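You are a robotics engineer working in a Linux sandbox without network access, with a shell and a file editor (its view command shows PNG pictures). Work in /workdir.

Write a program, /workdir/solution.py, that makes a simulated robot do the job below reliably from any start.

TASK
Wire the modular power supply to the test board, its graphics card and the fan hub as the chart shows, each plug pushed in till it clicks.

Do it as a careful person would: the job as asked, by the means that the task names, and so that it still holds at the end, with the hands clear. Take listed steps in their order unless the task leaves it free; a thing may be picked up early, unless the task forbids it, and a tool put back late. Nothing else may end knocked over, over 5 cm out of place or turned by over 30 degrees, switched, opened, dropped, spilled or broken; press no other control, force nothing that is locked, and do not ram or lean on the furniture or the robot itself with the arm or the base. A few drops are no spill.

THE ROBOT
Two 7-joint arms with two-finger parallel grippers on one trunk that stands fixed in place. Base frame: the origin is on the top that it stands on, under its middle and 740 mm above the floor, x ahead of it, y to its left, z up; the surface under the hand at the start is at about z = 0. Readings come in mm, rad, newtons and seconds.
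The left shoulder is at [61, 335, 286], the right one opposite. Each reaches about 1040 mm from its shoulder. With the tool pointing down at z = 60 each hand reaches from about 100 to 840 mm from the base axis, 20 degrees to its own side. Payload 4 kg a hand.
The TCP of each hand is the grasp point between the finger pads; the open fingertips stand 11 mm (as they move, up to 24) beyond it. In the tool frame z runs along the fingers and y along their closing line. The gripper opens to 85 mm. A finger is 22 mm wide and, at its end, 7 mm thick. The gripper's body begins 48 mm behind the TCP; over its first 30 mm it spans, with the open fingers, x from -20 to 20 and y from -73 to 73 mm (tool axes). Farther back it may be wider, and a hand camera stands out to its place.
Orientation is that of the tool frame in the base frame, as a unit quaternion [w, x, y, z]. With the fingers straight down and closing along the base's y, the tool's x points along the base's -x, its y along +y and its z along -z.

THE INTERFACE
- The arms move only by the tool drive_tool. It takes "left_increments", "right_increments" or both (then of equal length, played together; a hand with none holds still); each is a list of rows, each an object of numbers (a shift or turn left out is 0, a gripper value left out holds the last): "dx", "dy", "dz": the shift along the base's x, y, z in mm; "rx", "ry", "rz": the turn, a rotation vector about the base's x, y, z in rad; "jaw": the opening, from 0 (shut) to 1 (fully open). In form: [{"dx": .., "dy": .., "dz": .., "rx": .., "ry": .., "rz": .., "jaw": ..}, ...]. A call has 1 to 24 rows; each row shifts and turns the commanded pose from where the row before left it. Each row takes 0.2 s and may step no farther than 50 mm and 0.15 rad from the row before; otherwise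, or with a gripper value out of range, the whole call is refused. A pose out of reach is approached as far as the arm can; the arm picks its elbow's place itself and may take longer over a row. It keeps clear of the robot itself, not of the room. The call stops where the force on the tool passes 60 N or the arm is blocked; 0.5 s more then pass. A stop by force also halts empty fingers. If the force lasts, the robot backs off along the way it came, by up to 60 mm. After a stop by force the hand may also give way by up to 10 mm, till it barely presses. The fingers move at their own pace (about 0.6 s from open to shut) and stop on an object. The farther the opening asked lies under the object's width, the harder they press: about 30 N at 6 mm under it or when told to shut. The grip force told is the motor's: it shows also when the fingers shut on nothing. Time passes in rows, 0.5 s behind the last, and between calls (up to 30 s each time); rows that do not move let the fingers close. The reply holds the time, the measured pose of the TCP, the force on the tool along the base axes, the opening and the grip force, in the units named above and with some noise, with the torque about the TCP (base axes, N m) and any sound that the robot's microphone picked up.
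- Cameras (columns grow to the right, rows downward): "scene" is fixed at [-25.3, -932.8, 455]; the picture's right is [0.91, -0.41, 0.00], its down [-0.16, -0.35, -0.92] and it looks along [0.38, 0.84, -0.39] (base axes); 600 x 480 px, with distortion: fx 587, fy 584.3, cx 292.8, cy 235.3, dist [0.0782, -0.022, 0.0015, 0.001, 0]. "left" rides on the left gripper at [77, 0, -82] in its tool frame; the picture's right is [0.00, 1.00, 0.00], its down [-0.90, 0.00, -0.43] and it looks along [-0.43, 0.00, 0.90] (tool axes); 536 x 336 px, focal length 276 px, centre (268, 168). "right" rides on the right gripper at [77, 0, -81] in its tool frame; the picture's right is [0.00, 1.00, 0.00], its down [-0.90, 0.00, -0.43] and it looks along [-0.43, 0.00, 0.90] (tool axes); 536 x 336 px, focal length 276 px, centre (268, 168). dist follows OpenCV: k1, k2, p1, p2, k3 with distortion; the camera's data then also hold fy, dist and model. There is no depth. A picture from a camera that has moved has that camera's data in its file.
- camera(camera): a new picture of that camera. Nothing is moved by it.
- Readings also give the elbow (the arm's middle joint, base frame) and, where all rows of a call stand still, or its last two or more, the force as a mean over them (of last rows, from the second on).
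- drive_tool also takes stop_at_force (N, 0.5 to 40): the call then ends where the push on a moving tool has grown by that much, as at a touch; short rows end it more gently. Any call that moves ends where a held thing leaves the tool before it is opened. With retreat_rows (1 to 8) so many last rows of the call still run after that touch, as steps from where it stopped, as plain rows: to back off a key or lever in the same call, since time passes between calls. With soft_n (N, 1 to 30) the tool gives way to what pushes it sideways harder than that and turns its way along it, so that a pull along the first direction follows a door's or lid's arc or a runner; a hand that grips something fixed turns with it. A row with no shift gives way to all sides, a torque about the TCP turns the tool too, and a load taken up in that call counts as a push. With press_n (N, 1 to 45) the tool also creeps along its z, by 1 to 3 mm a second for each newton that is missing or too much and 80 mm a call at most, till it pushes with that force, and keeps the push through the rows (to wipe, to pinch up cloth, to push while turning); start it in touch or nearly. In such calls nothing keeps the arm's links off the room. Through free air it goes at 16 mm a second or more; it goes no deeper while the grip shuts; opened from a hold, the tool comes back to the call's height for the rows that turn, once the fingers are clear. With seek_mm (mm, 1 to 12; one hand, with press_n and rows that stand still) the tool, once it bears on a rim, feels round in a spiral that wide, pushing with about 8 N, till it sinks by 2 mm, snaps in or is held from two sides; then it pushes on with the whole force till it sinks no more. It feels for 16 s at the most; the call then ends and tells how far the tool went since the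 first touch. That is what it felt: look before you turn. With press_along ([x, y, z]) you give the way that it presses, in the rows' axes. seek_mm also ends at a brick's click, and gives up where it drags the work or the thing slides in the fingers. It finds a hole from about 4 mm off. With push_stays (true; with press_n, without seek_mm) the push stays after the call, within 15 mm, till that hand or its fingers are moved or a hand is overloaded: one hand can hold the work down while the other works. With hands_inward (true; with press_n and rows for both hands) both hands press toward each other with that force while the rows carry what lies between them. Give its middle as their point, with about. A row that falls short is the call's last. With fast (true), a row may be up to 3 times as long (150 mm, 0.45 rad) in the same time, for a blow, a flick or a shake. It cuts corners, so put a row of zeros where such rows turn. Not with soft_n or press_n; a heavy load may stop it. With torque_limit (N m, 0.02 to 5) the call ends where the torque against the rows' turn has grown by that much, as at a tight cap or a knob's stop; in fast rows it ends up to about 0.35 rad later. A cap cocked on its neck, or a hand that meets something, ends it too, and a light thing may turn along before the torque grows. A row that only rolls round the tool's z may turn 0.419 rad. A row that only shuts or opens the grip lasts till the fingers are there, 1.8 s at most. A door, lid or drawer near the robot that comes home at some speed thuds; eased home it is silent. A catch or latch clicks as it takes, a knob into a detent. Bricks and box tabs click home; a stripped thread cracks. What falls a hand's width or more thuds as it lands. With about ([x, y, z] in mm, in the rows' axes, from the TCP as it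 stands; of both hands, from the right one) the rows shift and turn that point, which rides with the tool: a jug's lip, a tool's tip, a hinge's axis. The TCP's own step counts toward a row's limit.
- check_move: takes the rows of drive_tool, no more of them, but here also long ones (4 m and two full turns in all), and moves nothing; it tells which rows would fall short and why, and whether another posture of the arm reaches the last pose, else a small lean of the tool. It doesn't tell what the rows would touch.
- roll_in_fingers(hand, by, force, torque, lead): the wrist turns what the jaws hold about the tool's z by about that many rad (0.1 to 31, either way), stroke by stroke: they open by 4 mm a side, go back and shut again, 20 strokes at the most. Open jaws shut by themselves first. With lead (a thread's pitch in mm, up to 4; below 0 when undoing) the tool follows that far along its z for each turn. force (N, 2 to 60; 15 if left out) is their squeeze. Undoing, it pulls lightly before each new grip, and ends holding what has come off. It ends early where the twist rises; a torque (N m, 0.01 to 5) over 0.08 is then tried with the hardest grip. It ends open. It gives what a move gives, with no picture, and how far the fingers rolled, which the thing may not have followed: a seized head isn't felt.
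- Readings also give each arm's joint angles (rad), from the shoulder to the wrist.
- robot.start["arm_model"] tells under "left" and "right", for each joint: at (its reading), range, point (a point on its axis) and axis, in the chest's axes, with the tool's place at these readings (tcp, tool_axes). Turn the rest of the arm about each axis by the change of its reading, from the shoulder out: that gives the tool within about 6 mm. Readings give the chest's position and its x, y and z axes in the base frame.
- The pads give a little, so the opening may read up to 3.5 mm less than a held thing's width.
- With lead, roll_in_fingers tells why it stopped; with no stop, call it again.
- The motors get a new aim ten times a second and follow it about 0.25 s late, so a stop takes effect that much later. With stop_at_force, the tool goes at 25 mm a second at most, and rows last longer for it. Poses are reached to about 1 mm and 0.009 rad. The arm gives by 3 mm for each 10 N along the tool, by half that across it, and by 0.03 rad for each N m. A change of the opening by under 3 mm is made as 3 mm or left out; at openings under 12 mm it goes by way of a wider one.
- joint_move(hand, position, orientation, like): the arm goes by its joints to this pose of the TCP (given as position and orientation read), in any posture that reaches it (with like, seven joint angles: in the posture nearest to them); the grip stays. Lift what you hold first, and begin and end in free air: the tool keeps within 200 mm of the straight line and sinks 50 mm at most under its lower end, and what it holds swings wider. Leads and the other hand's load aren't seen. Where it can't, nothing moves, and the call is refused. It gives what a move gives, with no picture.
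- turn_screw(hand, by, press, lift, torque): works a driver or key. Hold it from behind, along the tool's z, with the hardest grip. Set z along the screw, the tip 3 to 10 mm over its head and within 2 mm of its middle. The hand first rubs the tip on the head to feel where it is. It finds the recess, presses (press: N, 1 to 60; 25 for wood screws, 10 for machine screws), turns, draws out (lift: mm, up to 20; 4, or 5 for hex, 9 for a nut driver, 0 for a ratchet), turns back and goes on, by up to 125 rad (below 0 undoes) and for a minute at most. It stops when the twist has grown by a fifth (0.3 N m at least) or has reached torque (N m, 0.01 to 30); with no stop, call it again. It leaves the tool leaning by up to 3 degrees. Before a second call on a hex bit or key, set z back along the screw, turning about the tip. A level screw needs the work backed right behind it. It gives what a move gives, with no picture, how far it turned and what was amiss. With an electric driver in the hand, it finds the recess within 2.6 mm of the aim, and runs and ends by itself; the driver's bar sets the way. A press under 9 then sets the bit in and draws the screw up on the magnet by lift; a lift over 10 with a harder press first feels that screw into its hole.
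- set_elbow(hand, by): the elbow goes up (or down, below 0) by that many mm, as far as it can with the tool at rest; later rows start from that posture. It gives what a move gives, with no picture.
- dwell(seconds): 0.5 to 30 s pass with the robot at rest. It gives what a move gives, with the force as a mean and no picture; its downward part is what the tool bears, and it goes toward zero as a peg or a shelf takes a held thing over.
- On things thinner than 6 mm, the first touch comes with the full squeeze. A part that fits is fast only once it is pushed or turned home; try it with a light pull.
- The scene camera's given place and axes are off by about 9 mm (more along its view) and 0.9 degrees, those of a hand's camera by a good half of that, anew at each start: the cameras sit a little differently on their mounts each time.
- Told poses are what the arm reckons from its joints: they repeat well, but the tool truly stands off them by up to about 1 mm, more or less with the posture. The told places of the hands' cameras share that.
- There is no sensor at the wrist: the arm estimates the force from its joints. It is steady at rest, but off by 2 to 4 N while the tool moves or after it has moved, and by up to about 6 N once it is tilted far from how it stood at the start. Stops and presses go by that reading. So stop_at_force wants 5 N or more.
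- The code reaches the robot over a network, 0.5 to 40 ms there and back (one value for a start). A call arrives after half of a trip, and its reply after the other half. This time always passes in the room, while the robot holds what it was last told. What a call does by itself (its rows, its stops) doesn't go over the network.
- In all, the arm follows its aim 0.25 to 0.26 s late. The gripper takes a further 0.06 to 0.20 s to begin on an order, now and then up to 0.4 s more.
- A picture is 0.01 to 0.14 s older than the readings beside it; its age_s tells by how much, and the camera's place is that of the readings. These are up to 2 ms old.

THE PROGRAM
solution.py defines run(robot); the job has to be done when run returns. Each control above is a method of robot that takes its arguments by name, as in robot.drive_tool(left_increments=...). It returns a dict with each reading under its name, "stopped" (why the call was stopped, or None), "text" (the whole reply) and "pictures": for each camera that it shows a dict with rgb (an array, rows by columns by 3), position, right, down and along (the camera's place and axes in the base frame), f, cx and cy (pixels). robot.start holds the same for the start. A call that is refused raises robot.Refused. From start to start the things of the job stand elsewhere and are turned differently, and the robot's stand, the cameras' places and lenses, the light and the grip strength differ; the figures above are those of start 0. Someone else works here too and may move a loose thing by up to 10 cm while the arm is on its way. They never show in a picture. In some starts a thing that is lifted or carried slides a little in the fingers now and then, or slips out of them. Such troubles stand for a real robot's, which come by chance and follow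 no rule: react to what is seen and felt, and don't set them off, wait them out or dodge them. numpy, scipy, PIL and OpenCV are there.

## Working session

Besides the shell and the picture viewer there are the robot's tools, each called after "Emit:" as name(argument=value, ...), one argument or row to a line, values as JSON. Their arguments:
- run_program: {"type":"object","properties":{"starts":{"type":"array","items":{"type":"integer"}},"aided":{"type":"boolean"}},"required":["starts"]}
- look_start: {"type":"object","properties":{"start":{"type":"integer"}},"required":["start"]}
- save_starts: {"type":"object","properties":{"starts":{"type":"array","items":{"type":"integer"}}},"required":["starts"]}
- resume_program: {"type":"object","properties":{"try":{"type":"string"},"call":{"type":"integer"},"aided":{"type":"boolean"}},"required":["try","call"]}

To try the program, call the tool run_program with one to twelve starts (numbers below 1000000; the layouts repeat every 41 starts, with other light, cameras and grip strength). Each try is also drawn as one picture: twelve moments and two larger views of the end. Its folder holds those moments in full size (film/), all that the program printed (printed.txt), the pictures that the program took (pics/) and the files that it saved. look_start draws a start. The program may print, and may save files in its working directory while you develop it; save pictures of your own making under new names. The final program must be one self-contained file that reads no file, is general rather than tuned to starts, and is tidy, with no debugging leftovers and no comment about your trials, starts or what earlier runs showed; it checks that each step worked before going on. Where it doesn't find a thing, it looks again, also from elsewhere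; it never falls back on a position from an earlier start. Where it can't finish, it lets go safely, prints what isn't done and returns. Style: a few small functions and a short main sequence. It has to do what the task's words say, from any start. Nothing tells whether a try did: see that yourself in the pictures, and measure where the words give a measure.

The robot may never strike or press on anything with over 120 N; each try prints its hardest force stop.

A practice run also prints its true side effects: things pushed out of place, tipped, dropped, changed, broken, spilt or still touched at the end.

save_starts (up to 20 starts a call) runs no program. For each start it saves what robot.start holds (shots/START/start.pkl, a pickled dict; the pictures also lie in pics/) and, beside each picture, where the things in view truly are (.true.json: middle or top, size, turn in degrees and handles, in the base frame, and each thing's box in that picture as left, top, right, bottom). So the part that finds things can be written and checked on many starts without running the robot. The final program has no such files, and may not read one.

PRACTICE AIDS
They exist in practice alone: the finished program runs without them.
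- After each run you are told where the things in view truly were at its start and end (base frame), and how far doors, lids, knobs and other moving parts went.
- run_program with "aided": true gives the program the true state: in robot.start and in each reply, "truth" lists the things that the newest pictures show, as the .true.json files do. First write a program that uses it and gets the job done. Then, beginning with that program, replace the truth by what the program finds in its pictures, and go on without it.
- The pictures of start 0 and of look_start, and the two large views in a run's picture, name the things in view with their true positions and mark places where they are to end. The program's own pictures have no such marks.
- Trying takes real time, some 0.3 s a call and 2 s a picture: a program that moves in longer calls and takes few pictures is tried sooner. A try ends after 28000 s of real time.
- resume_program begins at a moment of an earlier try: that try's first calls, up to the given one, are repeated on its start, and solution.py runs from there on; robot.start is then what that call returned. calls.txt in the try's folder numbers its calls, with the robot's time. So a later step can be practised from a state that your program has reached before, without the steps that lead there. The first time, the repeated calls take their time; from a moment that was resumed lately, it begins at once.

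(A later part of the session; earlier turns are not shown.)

```bash
cd /workdir && wc -l p*.py dbg.py && cat p1_head.py p2_arm.py
```

```text
   82 p1_head.py
  263 p2_arm.py
  190 p3_vision.py
   75 p4_things.py
  118 p5_cell.py
  118 p6_plugs.py
  279 p7_plan.py
  356 p8_act.py
   76 dbg.py
 1557 total
"""Wires the modular power supply to the test board, its graphics card and the fan hub.

Lengths are in mm. A plug's frame has x along its nose, z towards its latch and its origin on the front of its body.
A socket's frame is that of the plug seated in it.
"""
import itertools
from contextlib import suppress
from types import SimpleNamespace as Record

import cv2
import numpy as np
from numpy.linalg import inv, norm
from scipy.optimize import least_squares
from scipy.spatial.transform import Rotation as Rot

random = np.random.default_rng(0)


class Trouble(Exception):
    """A step did not work out."""


# ---------------------------------------------------------------- geometry

def turn(axes, *degrees):
    angles = np.stack(np.broadcast_arrays(*degrees), -1)
    return Rot.from_euler(axes, angles.reshape(-1, len(axes)), degrees=True).as_matrix().reshape(*angles.shape[:-1], 3, 3)


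def pose(place=(0, 0, 0), axes=np.eye(3)):
    place, axes = np.asarray(place, float), np.asarray(axes)
    T = np.zeros(np.broadcast_shapes(place.shape[:-1], axes.shape[:-2]) + (4, 4))
    T[..., :3, :3], T[..., :3, 3], T[..., 3, 3] = axes, place, 1
    return T


def apply(T, points):
    """Points (n, 3) carried by one pose or by a stack of poses."""
    points = np.asarray(points, float)
    return points @ np.swapaxes(T[..., :3, :3], -1, -2) + (T[..., :3, 3] if points.ndim == 1 else T[..., None, :3, 3])


def unit(v):
    return v / (norm(v, axis=-1, keepdims=True) + 1e-9)


def raised(T, by):
    return pose([0, 0, by]) @ T


def change(A, B):
    """Shift and rotation vector from pose A to pose B."""
    return B[:3, 3] - A[:3, 3], Rot.from_matrix(B[:3, :3] @ A[:3, :3].T).as_rotvec()


def between(*poses):
    """Poses in short steps from the first pose (left out) through the others."""
    path = []
    for A, B in zip(poses, poses[1:]):
        move, spin = change(A, B)
        n = int(max(1, np.ceil(norm(move) / 130), np.ceil(norm(spin) / 0.6)))
        path += [pose(A[:3, 3] + move * k / n, Rot.from_rotvec(spin * k / n).as_matrix() @ A[:3, :3]) for k in range(1, n + 1)]
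    return path


def box_gap(points, low, high):
    """Signed distance from points to a box."""
    out = np.maximum(low - points, points - high)
    return norm(np.maximum(out, 0), axis=-1) + np.minimum(out.max(-1), 0)


def angle(A, B):
    """The angles between the axes of poses, in rad."""
    return np.arccos(np.clip(((A[..., :3, :3] * B[..., :3, :3]).sum((-1, -2)) - 1) / 2, -1, 1))


def ahead(by):
    return pose([by, 0, 0])


def back(by):
    return pose([0, 0, -by])


# ---------------------------------------------------------------- arms

LIMITS = np.array([[-3.05, 3.05], [-2.19, 2.19], [-3.05, 3.05], [0.04, 2.53], [-3.05, 3.05], [-2.04, 2.04], [-3.05, 3.05]])
UPPER, FORE, HAND = 421.0, 314.5, 309.5
HAND_BALLS = np.array([[0, 0, -70, 25], [0, 48, -66, 20], [0, -48, -66, 20], [0, 32, -34, 17], [0, -32, -34, 17], [0, 0, -110, 40],
                       [0, 0, -160, 46], [0, 0, -230, 46], [0, 0, -310, 55], [83, 0, -94, 20], [55, 25, -160, 22], [55, -25, -160, 22]], float)
RADII = np.r_[55, 55, 60, 70, 50, 45, HAND_BALLS[:, 3]]
BLOCKED = 100
OVER_LEADS = 190


def tip(width):
    """How far the fingertips stand beyond the TCP at an opening."""
    return 11.1 + 0.93 * (np.sqrt(57.15 ** 2 - (width / 2 - 4.8) ** 2) - 43)


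def crowding(gaps, wanted):
    """A cost for gaps that are smaller than wanted, and a far higher one for overlaps."""
    return 6 * np.clip(1 - gaps / wanted, 0, 1) ** 2 + BLOCKED * (gaps < 0) * (1 - gaps / 20)


def behind(wrists):
    return np.maximum(60 - wrists[..., 0], 0) / 8


class Arm:
    def __init__(self, cell, name):
        self.cell, self.name = cell, name
        self.side = 1 if name == 'left' else -1
        self.shoulder = np.array([60., 330 * self.side, 286])
        self.signs = np.array([-self.side, 1, self.side, 1, self.side, 1, self.side])
        self.lens, self.tint, self.rest = inv(self.tool) @ told(cell.last['pictures'][name]), np.zeros(2), self.joints
        self.grip = None

    def read(self, what):
        return np.array(self.cell.last[f'{self.name}_{what}'], float)

    @property
    def tool(self):
        return pose(self.read('position'), Rot.from_quat(np.roll(self.read('orientation'), -1)).as_matrix())

    @property
    def joints(self):
        return self.read('joint angles')

    @property
    def width(self):
        return float(self.read('width'))

    @property
    def fingers(self):
        return [(0, side * (self.width / 2 + 4), tip(self.width) - z) for side in (-1, 1) for z in (8, 30)]

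    @property
    def force(self):
        return self.read('contact_force')

    @property
    def plug(self):
        return self.tool @ inv(self.grip.pose)

    @property
    def other(self):
        return self.cell.right if self.side > 0 else self.cell.left

    def forward(self, q):
        """Tool poses and the middles of the balls that stand for the arm, at joint angles (n, 7)."""
        q = np.atleast_2d(q) * self.signs
        upper = Rot.from_euler('ZYZ', q[:, :3]).as_matrix()
        fore = upper @ Rot.from_euler('Y', q[:, 3:4]).as_matrix()
        hand = fore @ Rot.from_euler('ZYZ', q[:, 4:]).as_matrix() * [-1, -1, 1]
        elbow = self.shoulder + UPPER * upper[:, :, 2]
        T = pose(elbow + FORE * fore[:, :, 2] + HAND * hand[:, :, 2], hand)
        links = [self.shoulder + k * UPPER * upper[:, :, 2] for k in (0.3, 0.55, 0.8, 1)] + [elbow + k * FORE * fore[:, :, 2] for k in (0.3, 0.65)]
        return T, np.concatenate([np.stack(links, 1), apply(T, HAND_BALLS[:, :3])], 1)

    def postures(self, T):
        """Joint angles that put the tool at T, for many places of the elbow; stretched out where T is too far."""
        wrist = apply(T, [0, 0, -HAND])
        way, reach = unit(wrist - self.shoulder), np.clip(norm(wrist - self.shoulder), 150, UPPER + FORE - 0.01)
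        near = (UPPER ** 2 - FORE ** 2 + reach ** 2) / (2 * reach)
        up, swing = unit([0, 0, 1.] - way * way[2]), np.radians(np.arange(-80, 81, 8))[:, None]
        elbow = near * way + np.sqrt(max(UPPER ** 2 - near ** 2, 1)) * (np.cos(swing) * up + np.sin(swing) * np.cross(way, up))
        upper, fore = unit(elbow), unit(reach * way - elbow)
        hinge = unit(np.cross(upper, fore))
        first = Rot.from_matrix(np.stack([np.cross(hinge, upper), hinge, upper], -1)).as_euler('ZYZ')
        last = Rot.from_matrix(np.stack([np.cross(hinge, fore), hinge, fore], 1) @ T[:3, :3] * [-1, -1, 1]).as_euler('ZYZ')
        bend = np.arccos(np.clip((upper * fore).sum(1), -1, 1))
        both = lambda angles: (angles, angles * [1, -1, 1] + [np.pi, 0, np.pi])
        q = np.vstack([np.c_[a, bend, b] for a in both(first) for b in both(last)]) * self.signs
        return (q + np.pi) % (2 * np.pi) - np.pi

    def from_pedestal(self, points):
        return box_gap(points, self.shoulder - [20, 20, 286], self.shoulder + 20) - 45

    def room(self, points, others=None):
        """The distance from points to the things around and to the other arm (at joint angles `others`)."""
        (tool,), (balls,) = self.other.forward(self.other.joints if others is None else others)
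        gaps = norm(points[..., None, :] - np.r_[balls, apply(tool, self.other.fingers)], axis=-1) - np.r_[RADII, [12] * 4]
        return np.min([self.cell.clearance(points), gaps.min(-1), self.other.from_pedestal(points)], 0)

    def cost(self, q, others=None):
        """How badly postures near the joints' limits and whatever the arm could touch."""
        balls = self.forward(q)[1]
        room = np.minimum(q - LIMITS[:, 0], LIMITS[:, 1] - q)
        cost = crowding(room - 0.06, 0.25).sum(1) + BLOCKED * (q[:, 3] < 0.3) + (707 - balls[:, 3, 2]) / 400 + behind(balls[:, 14])
        gaps = self.room(balls, others)
        gaps[:, 5:] = np.minimum(gaps[:, 5:], self.from_pedestal(balls[:, 5:]) - 20)
        return cost + crowding(gaps - RADII, np.where(RADII > 44, 60, 20)).sum(1)

    def stretch(self, wrists):
        """A cost for places of the wrist that are too near the shoulder, too far from it or behind it."""
        return crowding(230 - np.abs(norm(wrists - self.shoulder, axis=-1) - 490), 60) + behind(wrists)

    def roughly(self, poses):
        """A quick stand-in for the cost of many tool poses that leaves the arm's postures out."""
        balls = apply(poses, HAND_BALLS[:, :3])
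        way = balls[:, 8] - self.shoulder
        gaps = np.min([self.cell.clearance(balls), self.from_pedestal(balls) - 20, self.other.from_pedestal(balls)], 0)
        return (self.stretch(balls[:, 8]) + crowding(gaps - HAND_BALLS[:, 3], 20).sum(1)
                + 4 * np.clip(-(unit(unit(way) - [0, 0, 1.5]) * poses[:, :3, 2]).sum(1), 0, 1))

    def plan(self, path, start=None, others=(None,)):
        """The cheapest chain of postures along tool poses, running on from the joint angles `start` if given.

        `others` tells where the other arm stands at each pose; its last entry holds for the remaining ones."""
        last, total, trail = (self.joints if start is None else start)[None], np.zeros(1), []
        for k, T in enumerate(path):
            q = self.postures(T)
            jump = np.abs(q[:, None] - last[None])
            swerve = jump[..., 1] * np.maximum(jump[..., 0], jump[..., 2]) + jump[..., 4] * jump[..., 5]
            rough = 20 * swerve ** 2 + BLOCKED * ((jump.max(2) > 1.3) | (swerve > 0.45))
            through = total + 0.3 * (jump ** 2).sum(2) + rough * (start is not None or k > 0)
            trail.append((q, through.argmin(1)))
            cost = self.cost(q, others[min(k, len(others) - 1)])
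            total, last = through.min(1) + np.where(cost < BLOCKED, cost / np.sqrt(len(path)), cost), q
        k, chain = total.argmin(), []
        for q, back in reversed(trail):
            chain.insert(0, q[k])
            k = back[k]
        return total.min(), chain

    def move_joints(self, T, q):
        """Goes to a pose and posture close by, or else straight towards the pose. Tells whether the tool got there."""
        try:
            reply = self.cell.call('joint_move', hand=self.name, position=T[:3, 3].tolist(), like=q.tolist(),
                                   orientation=np.roll(Rot.from_matrix(T[:3, :3]).as_quat(), 1).tolist())
        except Trouble:
            reply = self.shift(between(self.tool, T)[0], force=18)
        if reply['stopped']:
            raise Trouble(f'the {self.name} arm was stopped: {reply["stopped"]}')
        return norm(change(self.tool, T)[0]) < 20

    def follow(self, *goals, then=()):
        """Moves the tool along straight lines through the goals, in postures from which the poses `then` can follow."""
        path = between(self.tool, *goals)
        for k, T in enumerate(path):
            cost, chain = self.plan(path[k:] + list(then), self.joints)
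            if cost >= BLOCKED or not self.move_joints(T, chain[0]):
                raise Trouble(f'no free way for the {self.name} arm')

    def above(self, q):
        """A posture near q with the hand drawn back and its fingers lifted over the leads."""
        (T,), _ = self.forward(q)
        lift = OVER_LEADS - apply(T, [0, 0, 24.])[2]
        T = raised(T @ back(lift / 3), 0.75 * lift)
        wrist = apply(T, [0, 0, -HAND]) - self.shoulder
        near = self.postures(pose(unit(wrist) * min(0, 700 - norm(wrist))) @ T)
        return q if lift < 30 else near[np.argmin(norm(near - q, axis=1) + self.cost(near) / 20)]

    def way_to(self, q, detour):
        """Postures in short steps along a free way for the empty hand to the posture q. The search begins with a random detour of that size."""
        def costs(postures):
            tools = self.forward(postures)[0]
            tips, astray = self.room(apply(tools, self.fingers)).min(1), np.maximum(tools[:, 2, 3] - 600, 0) + np.maximum(50 - tools[:, 0, 3], 0)
            return self.cost(postures) + 20 * np.clip(1 - tips / 110, 0, 2) ** 2 + BLOCKED * (tips < 16) + astray / 25
        way = np.array([self.joints, *np.linspace(self.above(self.joints), self.above(q), 3) + detour * random.normal(size=(3, 7)), q])
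        ends, share = costs(way[[0, -1]]).max(), np.linspace(0, 1, 12)[1:, None, None]
        for tries, doubt in enumerate((0, 0.2, 0.4, 0.3, 0.15, 0.8, 0.5, 0.3, 0.2, 1.2, 0.8, 0.5, 0.3, 0.2, 0.1)):
            n = 50 if doubt else 1
            ways = way + random.normal(size=(n, 5, 7)) * np.linspace(0, doubt, n)[:, None, None] * [[0], [0.6], [1], [0.6], [0]]
            legs = np.diff(ways, axis=1)
            along = costs((ways[:, None, :-1] + legs[:, None] * share).reshape(-1, 7)).reshape(n, -1)
            best = np.argmin(along.mean(1) + along.max(1) / 4 + 2 * norm(legs, axis=2).sum(1))
            way = ways[best]
            if along[best].max() < ends + 3 + 3 * tries:
                return [step for a, b in itertools.pairwise(way) for step in np.linspace(a, b, int(np.abs(b - a).max() / 0.8) + 2)[1:]]
        raise Trouble(f'no free way for the {self.name} arm')

    def reach(self, goal, q):
        """Brings the empty hand to a goal and posture. Where the arm does not go as planned, the way is planned anew."""
        for detour in (0, 0, 0.15, 0.3, 0.45):
            for step in self.way_to(q, detour):
                if min(np.abs(step - end).max() for end in (self.joints, q)) > 0.12:
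                    if not self.move_joints(self.forward(step)[0][0], step) or np.abs(step - self.joints).max() > 0.45:
                        break
            else:
                if self.move_joints(goal, q):
                    return
        raise Trouble(f'the {self.name} arm did not get there')

    def withdraw(self):
        """Draws the open hand back and up from among the leads, giving way to any that catches on it."""
        self.shift(self.tool @ back(60), force=12)
        for _ in range(6):
            lift = OVER_LEADS - apply(self.tool, [0, 0, 24.])[2]
            if lift < 30 or not self.shift(raised(self.tool @ back(lift / 3), 0.75 * lift), force=12)['stopped']:
                break
            self.shift(pose(30 * unit(self.force * [1, 1, 0.3] + random.normal(size=3))) @ self.tool, force=12)

    def retire(self):
        if np.abs(self.joints - self.rest).max() > 0.25:
            self.reach(self.forward(self.rest)[0][0], self.rest)

    def drive(self, rows, **options):
        return self.cell.call('drive_tool', **{self.name + '_increments': rows}, **options)

    def jog(self, move, n, **options):
        self.drive([dict(zip(('dx', 'dy', 'dz'), (move / n).tolist()))] * n, **options)

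    def shift(self, goal, step=25., force=20):
        """A short straight move that ends early if it meets that force."""
        move, spin = change(self.tool, goal)
        n = int(np.clip(np.ceil(max(norm(move) / step, norm(spin) / 0.1)), 1, 24))
        return self.drive([dict(zip(('dx', 'dy', 'dz', 'rx', 'ry', 'rz'), (np.r_[move, spin] / n).tolist()))] * n, stop_at_force=force)

    def ease(self, goal):
        """Moves gently to a goal close by. Tells whether the tool got there."""
        for force in (8, 14):
            if not self.shift(goal, 3, force)['stopped']:
                break
        return norm(change(self.tool, goal)[0]) < 3

    def jaws(self, width):
        self.drive([{'jaw': float(np.clip(width / 85, 0, 1))}])
        return self.width

    def see(self):
        picture = self.cell.robot.camera(camera=self.name)['pictures'][self.name]
        return View(picture, self.tool @ self.lens, self.tint, self.cell.known())

    def look(self, points, distance, way, unlike=()):
        """Takes a picture of one or more points from about that distance and direction, and from elsewhere than the views `unlike`."""
        n, way, points = 1500, unit(np.array(way, float)), np.atleast_2d(points)
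        target = points.mean(0)
        ways = unit(way + random.normal(size=(n, 3)) * np.linspace(0, 0.7, n)[:, None])
        eyes = target + ways * distance * random.uniform(1, 1.4, (n, 1))
        right = unit(np.cross(random.normal(size=(n, 3)), ways))
        poses = pose(eyes, np.stack([right, np.cross(right, ways), -ways], -1) @ turn('x', -6)) @ inv(self.lens)
        costs = 10 * norm(ways - way, axis=1) + 10 * norm(eyes - target, axis=1) / distance + norm(poses - self.tool, axis=1)[:, :2].sum(1)
        costs += BLOCKED * (self.room(apply(poses, self.fingers)).min(1) < 45)
        costs += 30 * np.mean([self.cell.hidden(point, eyes, self.other) for point in points], 0)
        for view in unlike:
            costs += 20 * np.clip(1 - norm(ways - unit(view.camera[:3, 3] - target), axis=1) / 0.7, 0, 1)
        options = [(costs[k], poses[k], *self.plan([poses[k]])) for k in np.argsort(costs + self.roughly(poses))[:50]]
        for cost, T, effort, (q,) in sorted(options, key=lambda option: option[0] + option[2])[:4]:
            if cost + effort < BLOCKED:
                with suppress(Trouble):
                    self.reach(T, q)
                    return self.see()
        raise Trouble(f'the {self.name} hand cannot look there')
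```

```bash
cd /workdir && cat p8_act.py
```

```text
# ---------------------------------------------------------------- handling plugs

WIRING = (('black', 'power supply'), ('black', 'test board'), ('blue', 'power supply'), ('blue', 'fan hub'),
          ('white', 'test board'), ('white', 'power supply'), ('red', 'test board'), ('red', 'power supply'))
ATTEMPTS = 10
SQUARE, ASKEW = np.array([[2.5, 0.7, 2.5, 1.5, 8, 1.5], [2.5, 1, 2.5, 8, 8, 8]])
HOPS = [(0, 0), (0, 1.8), (0, -1.8), (0, 3.6), (0, -3.6)] + [(y, z) for z in (0, 1.8, -1.8) for y in (2, -2)] + [(0, 5.4), (0, -5.4)]


def depth(job, P):
    """How far a plug's nose reaches past the socket's rim."""
    return (inv(job.socket) @ P)[0, 3] + 9.5


def at_socket(job, P):
    return norm(change(P, job.socket)[0]) < 22 and angle(P, job.socket) < 0.7


def close_on(arm, grip, plug, held):
    """Shuts the jaws on a plug or its lead. They bring it to the pose `held`, unless they catch it by its edges."""
    extra = arm.jaws(grip.width - 12) - grip.width
    if not -4 - 3 * (grip.kind == 'flat') < extra < 4.5:
        arm.jaws(grip.width + 2 * PLAY)
        raise Trouble('the jaws missed the plug')
    doubt = ASKEW if extra > 0.9 else SQUARE
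    arm.grip = Record(pose=inv(plug if doubt is ASKEW else held) @ arm.tool, width=arm.width, kind=grip.kind, doubt=doubt)


def release(arm):
    arm.jaws(arm.grip.width + 2 * PLAY)
    arm.grip = None


def check_hold(arm):
    if arm.width < max(arm.grip.width - 4.5, 1):
        raise Trouble('the plug slipped out of the fingers')


def gauge(job, arm, views, wider=1):
    """Corrects the grip by how the plug is seen to sit in the fingers."""
    check_hold(arm)
    arm.grip.pose = inv(refit(job.colour, views, arm.plug, wider * arm.grip.doubt)) @ arm.tool


def slip_in(arm, grip, held):
    """Comes at a lying plug from before its nose, parting the leads beside it with the fingers. Tells whether the hand got there."""
    rear = apply(grip.pose, [(x, 0, tip(grip.width) - z) for x in span(11) for z in (0, 16)])[:, 0].min()
    before = held @ ahead(14 - rear)
    if grip.kind == 'lead' or abs(held[2, 0]) > 0.3 or grip_costs(arm.cell, [grip], before, -1)[0] >= BLOCKED:
        return False
    tool = before @ grip.pose @ back(tip(0) - tip(grip.width) + 0.5)
    arm.shift(poised(held @ grip.pose, 25))
    arm.jaws(2)
    arm.shift(poised(tool, 22))
    if not arm.ease(tool):
        return False
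    arm.jaws(grip.width + 2 * PLAY)
    return arm.ease(held @ grip.pose)


def pick(cell, job, plugs, views):
    """Takes one of the plugs, off the table or out of the socket. Returns the arm that holds it."""
    choice = plan_pick(cell, job, plugs, views)
    arm, grip, job.near, job.hinge = choice.arm, choice.grip, choice.plug[:3, 3], apply(choice.plug, [-100, 0, 0])
    print(' pick', choice.use, arm.name, grip.kind, grip.lean, round(grip.pose[0, 3]), six(choice.plug), round(choice.total))  # dbg
    job.tried.append((grip.kind, choice.held @ grip.pose))
    arm.other.retire()
    arm.jaws(grip.width + 2 * PLAY)
    arm.reach(poised(choice.held @ grip.pose, 60), choice.postures[0])
    arm.shift(poised(choice.held @ grip.pose, 25))
    seen = refit(job.colour, views := [arm.see()], choice.plug, [0.8, 0.8, 0.4, 2, 2, 2])
    if np.dot(quality(PLUGS[job.colour], views, seen), [4, 1]) < -0.05:
        raise Trouble('the plug is no longer there')
    plug, held = (pose(change(choice.plug, seen)[0]) @ P for P in (choice.plug, choice.held))
    arm.shift(poised(held @ grip.pose, 15))
    if not (arm.ease(held @ grip.pose) or slip_in(arm, grip, held)):
        raise Trouble('something is in the way of the fingers')
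    close_on(arm, grip, plug, held)
    arm.shift(pose(-20 * job.socket[:3, 0] if at_socket(job, plug) else [0, 0, 25 + 25 * (grip.kind == 'lead')]) @ arm.tool, 10)
    check_hold(arm)
    return arm


def hand_over(job, giver):
    """Passes the plug to the other hand and returns that arm."""
    taker, plan = giver.other, plan_handover(job, giver, giver.grip, giver.plug, giver.joints, 150)
    if plan.cost >= BLOCKED:
        raise Trouble('the plug must be taken anew')
    print(' handover', round(plan.cost), six(plan.place))  # dbg
    giver.follow(*route(giver.cell, giver.plug, plan.place) @ giver.grip.pose)
    check_hold(giver)
    taker.jaws(WIDTH[job.colour] + 3 * PLAY)
    taker.reach(standoff(plan.tool), plan.posture)
    for gap in (25, 12):
        gauge(job, giver, [giver.see(), taker.see()])
        take, P = choose_take(job, giver), giver.plug
        taker.shift(P @ take.pose @ back(gap))
    print('  take', take.lean, take.pose[:3, 0].round(1), round(take.front), hands_apart(giver.grip, [take]).round(1))  # dbg
    away = P @ ahead(12) @ giver.grip.pose @ back(20)
    if not taker.ease(P @ take.pose):
        raise Trouble('something is in the way of the fingers')
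    close_on(taker, take, P, P)
    release(giver)
    giver.shift(away)
    giver.withdraw()
    giver.retire()
    check_hold(taker)
    return taker


def bring(job, arm):
    """Carries the held plug before its socket."""
    _, *way, last = approach(arm.cell, arm.plug, job.socket) @ arm.grip.pose
    arm.follow(*way, then=[last])


def line_up(job, arm, helped):
    """Measures how the held plug stands to the socket; if `helped`, also from the side with the other hand's camera."""
    socket, views = job.socket, [arm.see()]
    side = socket[:3, 1] * np.sign(socket[:3, 1] @ (arm.other.shoulder - socket[:3, 3]))
    if helped:
        with suppress(Trouble):
            views.append(arm.other.look(apply(socket, [(-38, 0, 0), (-26, 0, 0), (-10, 0, 0), (-1, 0, 0)]), 185, side + 0.2 * socket[:3, 2] + [0, 0, 0.35]))
    sockets = [locate_socket(job, arm, view) for view in views]
    job.socket = sockets[0]
    print('  sockets', *[six(inv(arm.cell.socket(job)) @ T)[:3] for T in sockets])  # dbg
    gauge(job, arm, [view.among(arm.cell.known(), job.socket @ inv(T)) for view, T in zip(views, sockets)], 1 + helped / 2)
    note('ready', job.colour, arm.plug)  # dbg
    if grip_costs(arm.cell, [arm.grip], job.socket @ ahead(-3), -5)[0] >= BLOCKED:
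        raise Trouble('the plug has turned in the fingers')


def unload(arm, idle):
    """Gives way until the hand bears no more than `idle`."""
    for _ in range(8):
        if norm(arm.force - idle) < 4:
            break
        arm.jog(0.4 * (arm.force - idle), 1)


def clicked(job, arm):
    return arm.cell.heard('snap', job.since) > 0


def press(job, arm, forces, travel=8, **options):
    """Pushes towards the socket with one force after the other, until the click is heard or the hand has gone too far."""
    start = arm.tool
    for force in forces:
        if not clicked(job, arm) and norm(change(start, arm.tool)[0]) < travel:
            arm.drive([{}] * 7, press_n=force, press_along=job.socket[:3, 0].tolist(), **options)


def aim(job, arm, deep, y=0, z=0):
    """The tool's pose that puts the plug's nose so deep into the socket, at an offset across it."""
    return job.socket @ pose([deep - 9.5, y, z]) @ arm.grip.pose


def back_off(job, arm, deep):
    """Draws the plug straight back till its nose is less deep than that. The arm first gives up the push that is in it."""
    for _ in range(3):
        if depth(job, arm.plug) > deep:
            arm.shift(pose((deep - 7 - depth(job, arm.plug)) * job.socket[:3, 0]) @ arm.tool)


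def feel_rim(job, arm, y):
    """The depth at which the plug meets the socket's rim, at an offset across it."""
    back_off(job, arm, -7)
    arm.shift(aim(job, arm, -9, y))
    arm.shift(aim(job, arm, 8, y), 1.5, 6)
    press(job, arm, [12])
    print(' rim', round(depth(job, arm.plug), 1))  # dbg
    return depth(job, arm.plug)


def enter(job, arm):
    """Feels for the socket's mouth at small offsets. Returns the tool's pose from which the plug's nose went in, or None."""
    rim = feel_rim(job, arm, 4.2)
    if abs(rim) > 2.8 and not clicked(job, arm):
        rim = min(rim, feel_rim(job, arm, -4.2), key=abs)
    for y, z in HOPS * int(abs(rim) < 8):
        check_hold(arm)
        if clicked(job, arm):
            break
        back_off(job, arm, rim - 1.5)
        for _ in range(2):
            arm.shift(aim(job, arm, rim - 2.5, y, z))
        entry = arm.tool
        press(job, arm, [12])
        print(' hop', y, z, round(depth(job, arm.plug) - rim, 1), (inv(job.socket) @ arm.plug)[1:3, 3].round(1))  # dbg
        if 1.3 < depth(job, arm.plug) - rim < 7.5:
            press(job, arm, [20], soft_n=3)
            if depth(job, arm.plug) - rim > 3.3:
                return entry
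    return arm.tool if clicked(job, arm) else None


def push_home(job, arm, entry):
    """Pushes harder. Where that tilts the plug, so that the hand drifts from where it entered, the plug is steered straight again."""
    axis, _, across = job.socket[:3, :3].T
    deep, drift = depth(job, arm.plug), lambda: change(entry, arm.tool)[0] @ across
    press(job, arm, [26], soft_n=3)
    tilt = np.sign(drift()) * (abs(drift()) > 2)
    for force in (26, 26, 26, 31) if tilt else [31]:
        if clicked(job, arm) or depth(job, arm.plug) > deep + 6:
            break
        if tilt * drift() > 0:
            print(' steer', round(drift(), 1))  # dbg
            arm.jog(-3 * tilt * across, 6, press_n=5, press_along=axis.tolist())
        press(job, arm, [force])


def is_caught(job, arm):
    """Whether the plug's nose sticks in the socket, so that the hand cannot follow a nudge to either side."""
    check_hold(arm)
    places = []
    for nudge_by in (4, -8, 4):
        arm.jog(nudge_by * job.socket[:3, 1], 3)
        places.append(arm.tool[:3, 3] @ job.socket[:3, 1])
    print(' caught', round(np.ptp(places), 1))  # dbg
    return np.ptp(places) < 4.2


def push_from_behind(job, arm):
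    """Pushes a plug that sticks in its socket home, with the corners of the fingers against the middle of its back."""
    held, wide, rear = inv(job.socket) @ arm.tool, arm.grip.width, np.clip(depth(job, arm.plug), 3, 6) - 22.7
    width, lean = max(wide - 16, WIRE[job.colour] + 2), np.degrees(np.arctan2(held[0, 2], -held[2, 2]))
    tool = leaning(np.clip((lean + 90) % 360 - 90, 10, 170)) @ (HALF_TURN if held[1, 1] > 0 else pose())
    tool = pose([0, 0, 2 * np.sign(tool[2, 2])]) @ tool @ pose([-11 * np.sign(tool[0, 0]), 0, -tip(width)])
    release(arm)
    arm.shift(job.socket @ ahead(rear - 8) @ tool)
    arm.jaws(width)
    idle = arm.force
    arm.shift(job.socket @ ahead(rear - 5) @ tool)
    arm.shift(job.socket @ ahead(-11) @ tool, 1.5, 6)
    d = [(inv(job.socket) @ arm.tool @ inv(tool))[0, 3] + 22.7]  # dbg
    press(job, arm, (20, 27, 33, 39, 45, 45), 14, soft_n=3)
    print(' wedge', np.round(d + [(inv(job.socket) @ arm.tool @ inv(tool))[0, 3] + 22.7], 1), arm.cell.heard('snap', job.since))  # dbg
    unload(arm, idle)
    arm.jaws(wide + 2 * PLAY)


def insert(job, arm):
    """Finds the socket's mouth with the held plug and pushes the plug in till it clicks."""
    job.since = len(arm.cell.sounds)
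    for helped in (False, True, True):
        line_up(job, arm, helped)
        idle = arm.force
        if (entry := enter(job, arm)) is not None:
            push_home(job, arm, entry)
            print(' depth', round(depth(job, arm.plug), 1), clicked(job, arm))  # dbg
            unload(arm, idle)
            if clicked(job, arm) or is_caught(job, arm):
                break
        back_off(job, arm, -13)
        arm.shift(aim(job, arm, -20))
    else:
        raise Trouble('the plug did not find the socket')
    if clicked(job, arm):
        release(arm)
    else:
        press(job, arm, [15])
        unload(arm, idle)
        push_from_behind(job, arm)
    if not clicked(job, arm):
        raise Trouble('the plug did not click')


def lay_down(job, arm):
    job.near = arm.plug[:3, 3]
    check_hold(arm)
    if at_socket(job, arm.plug):
        back_off(job, arm, -13)
    *way, last = plan_lay_down(job, arm)
    arm.follow(*way)
    job.near = arm.plug[:3, 3]
    print(' laid', six(last @ inv(arm.grip.pose)))  # dbg
    arm.shift(last, 3, 8)


def free_hands(cell, job):
    """Lays down what the hands still hold and brings the arms to their waiting places, the idle one first."""
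    for arm in sorted(cell.arms, key=lambda arm: (arm.grip is not None, -arm.width)):
        if arm.grip:
            with suppress(Trouble):
                lay_down(job, arm)
        for attempt in range(3):
            with suppress(Trouble):
                if arm.grip:
                    release(arm)
                if attempt or arm.room(apply(arm.tool, arm.fingers)).min() < 45 or arm.width < 10:
                    arm.jaws(max(arm.width, 25))
                    arm.withdraw()
                arm.retire()
                break


def connect(cell, job):
    """One attempt to put a plug of the job's lead into the job's socket."""
    job.views = measure_fixture(cell, job)
    job.socket = cell.socket(job)
    job.anchor = next((T for (_, colour), (T, _) in cell.seated.items() if colour == job.colour), None)
    job.takes = socket_grips(cell, job)
    stuck, job.since = plug_in_socket(job, job.views) if job.since else None, 0
    if job.anchor is not None and job.attempts == 1:
        job.near = (job.home + job.anchor[:3, 3]) / 2 * [1, 1, 0]
    arm = pick(cell, job, *(find_plugs(cell, job) if stuck is None else ([stuck], job.views)))
    if plan_direct(job, arm, arm.grip, arm.plug, arm.joints) >= BLOCKED:
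        arm = hand_over(job, arm)
    bring(job, arm)
    insert(job, arm)
    cell.seated[job.fixture, job.colour] = cell.socket(job), plug_parts(job.colour)
    if job.colour == 'black' and job.anchor is not None:
        cell.keep_out.append((cell.things['power supply'][0], BLACK_LOOP))
    print(f'ok {job.colour[:3]}-{job.fixture[0]}')  # dbg


def find_popped(cell, jobs, count):
    """After plugs were heard coming out, looks into the jobs' sockets in turn till they are found."""
    for job in jobs:
        if count and (seat := cell.seated.pop((job.fixture, job.colour), None)):
            with suppress(Trouble):
                P = plug_in_socket(job, measure_fixture(cell, job))
                if P is None or depth(job, P) < 6:
                    print(f'the {job.colour} plug came out of the {job.fixture}')
                    count, job.near = count - 1, job.socket[:3, 3]
                    continue
            cell.seated[job.fixture, job.colour] = seat


def attempt(cell, job, jobs):
    since, job.attempts = len(cell.sounds), job.attempts + 1
    print(' JOB', job.colour, job.fixture, job.attempts - 1)  # dbg
    try:
        connect(cell, job)
    except Trouble as trouble:
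        print(f'{job.colour} plug, {job.fixture}: {trouble}')
    free_hands(cell, job)
    find_popped(cell, sorted(jobs, key=lambda other: (other.colour != job.colour, other is not job, other.fixture != job.fixture)), cell.heard('pop', since))


def run(robot):
    cell, jobs = Cell(robot), []
    for colour, fixture in WIRING:
        home = np.array([330., 300 if colour in ('white', 'red') else -300, 0])
        jobs.append(Record(colour=colour, fixture=fixture, home=home, near=home, tried=[], attempts=0, vain_searches=0, since=0))
    undone = lambda: [job for job in jobs if (job.fixture, job.colour) not in cell.seated]
    try:
        survey(cell)
        while job := next((job for job in undone() if job.attempts < ATTEMPTS), None):
            attempt(cell, job, jobs)
    except Trouble as trouble:
        print(trouble)
    for job in undone():
        print(f'Not done: the {job.colour} plug is not in the {job.fixture}.')
```

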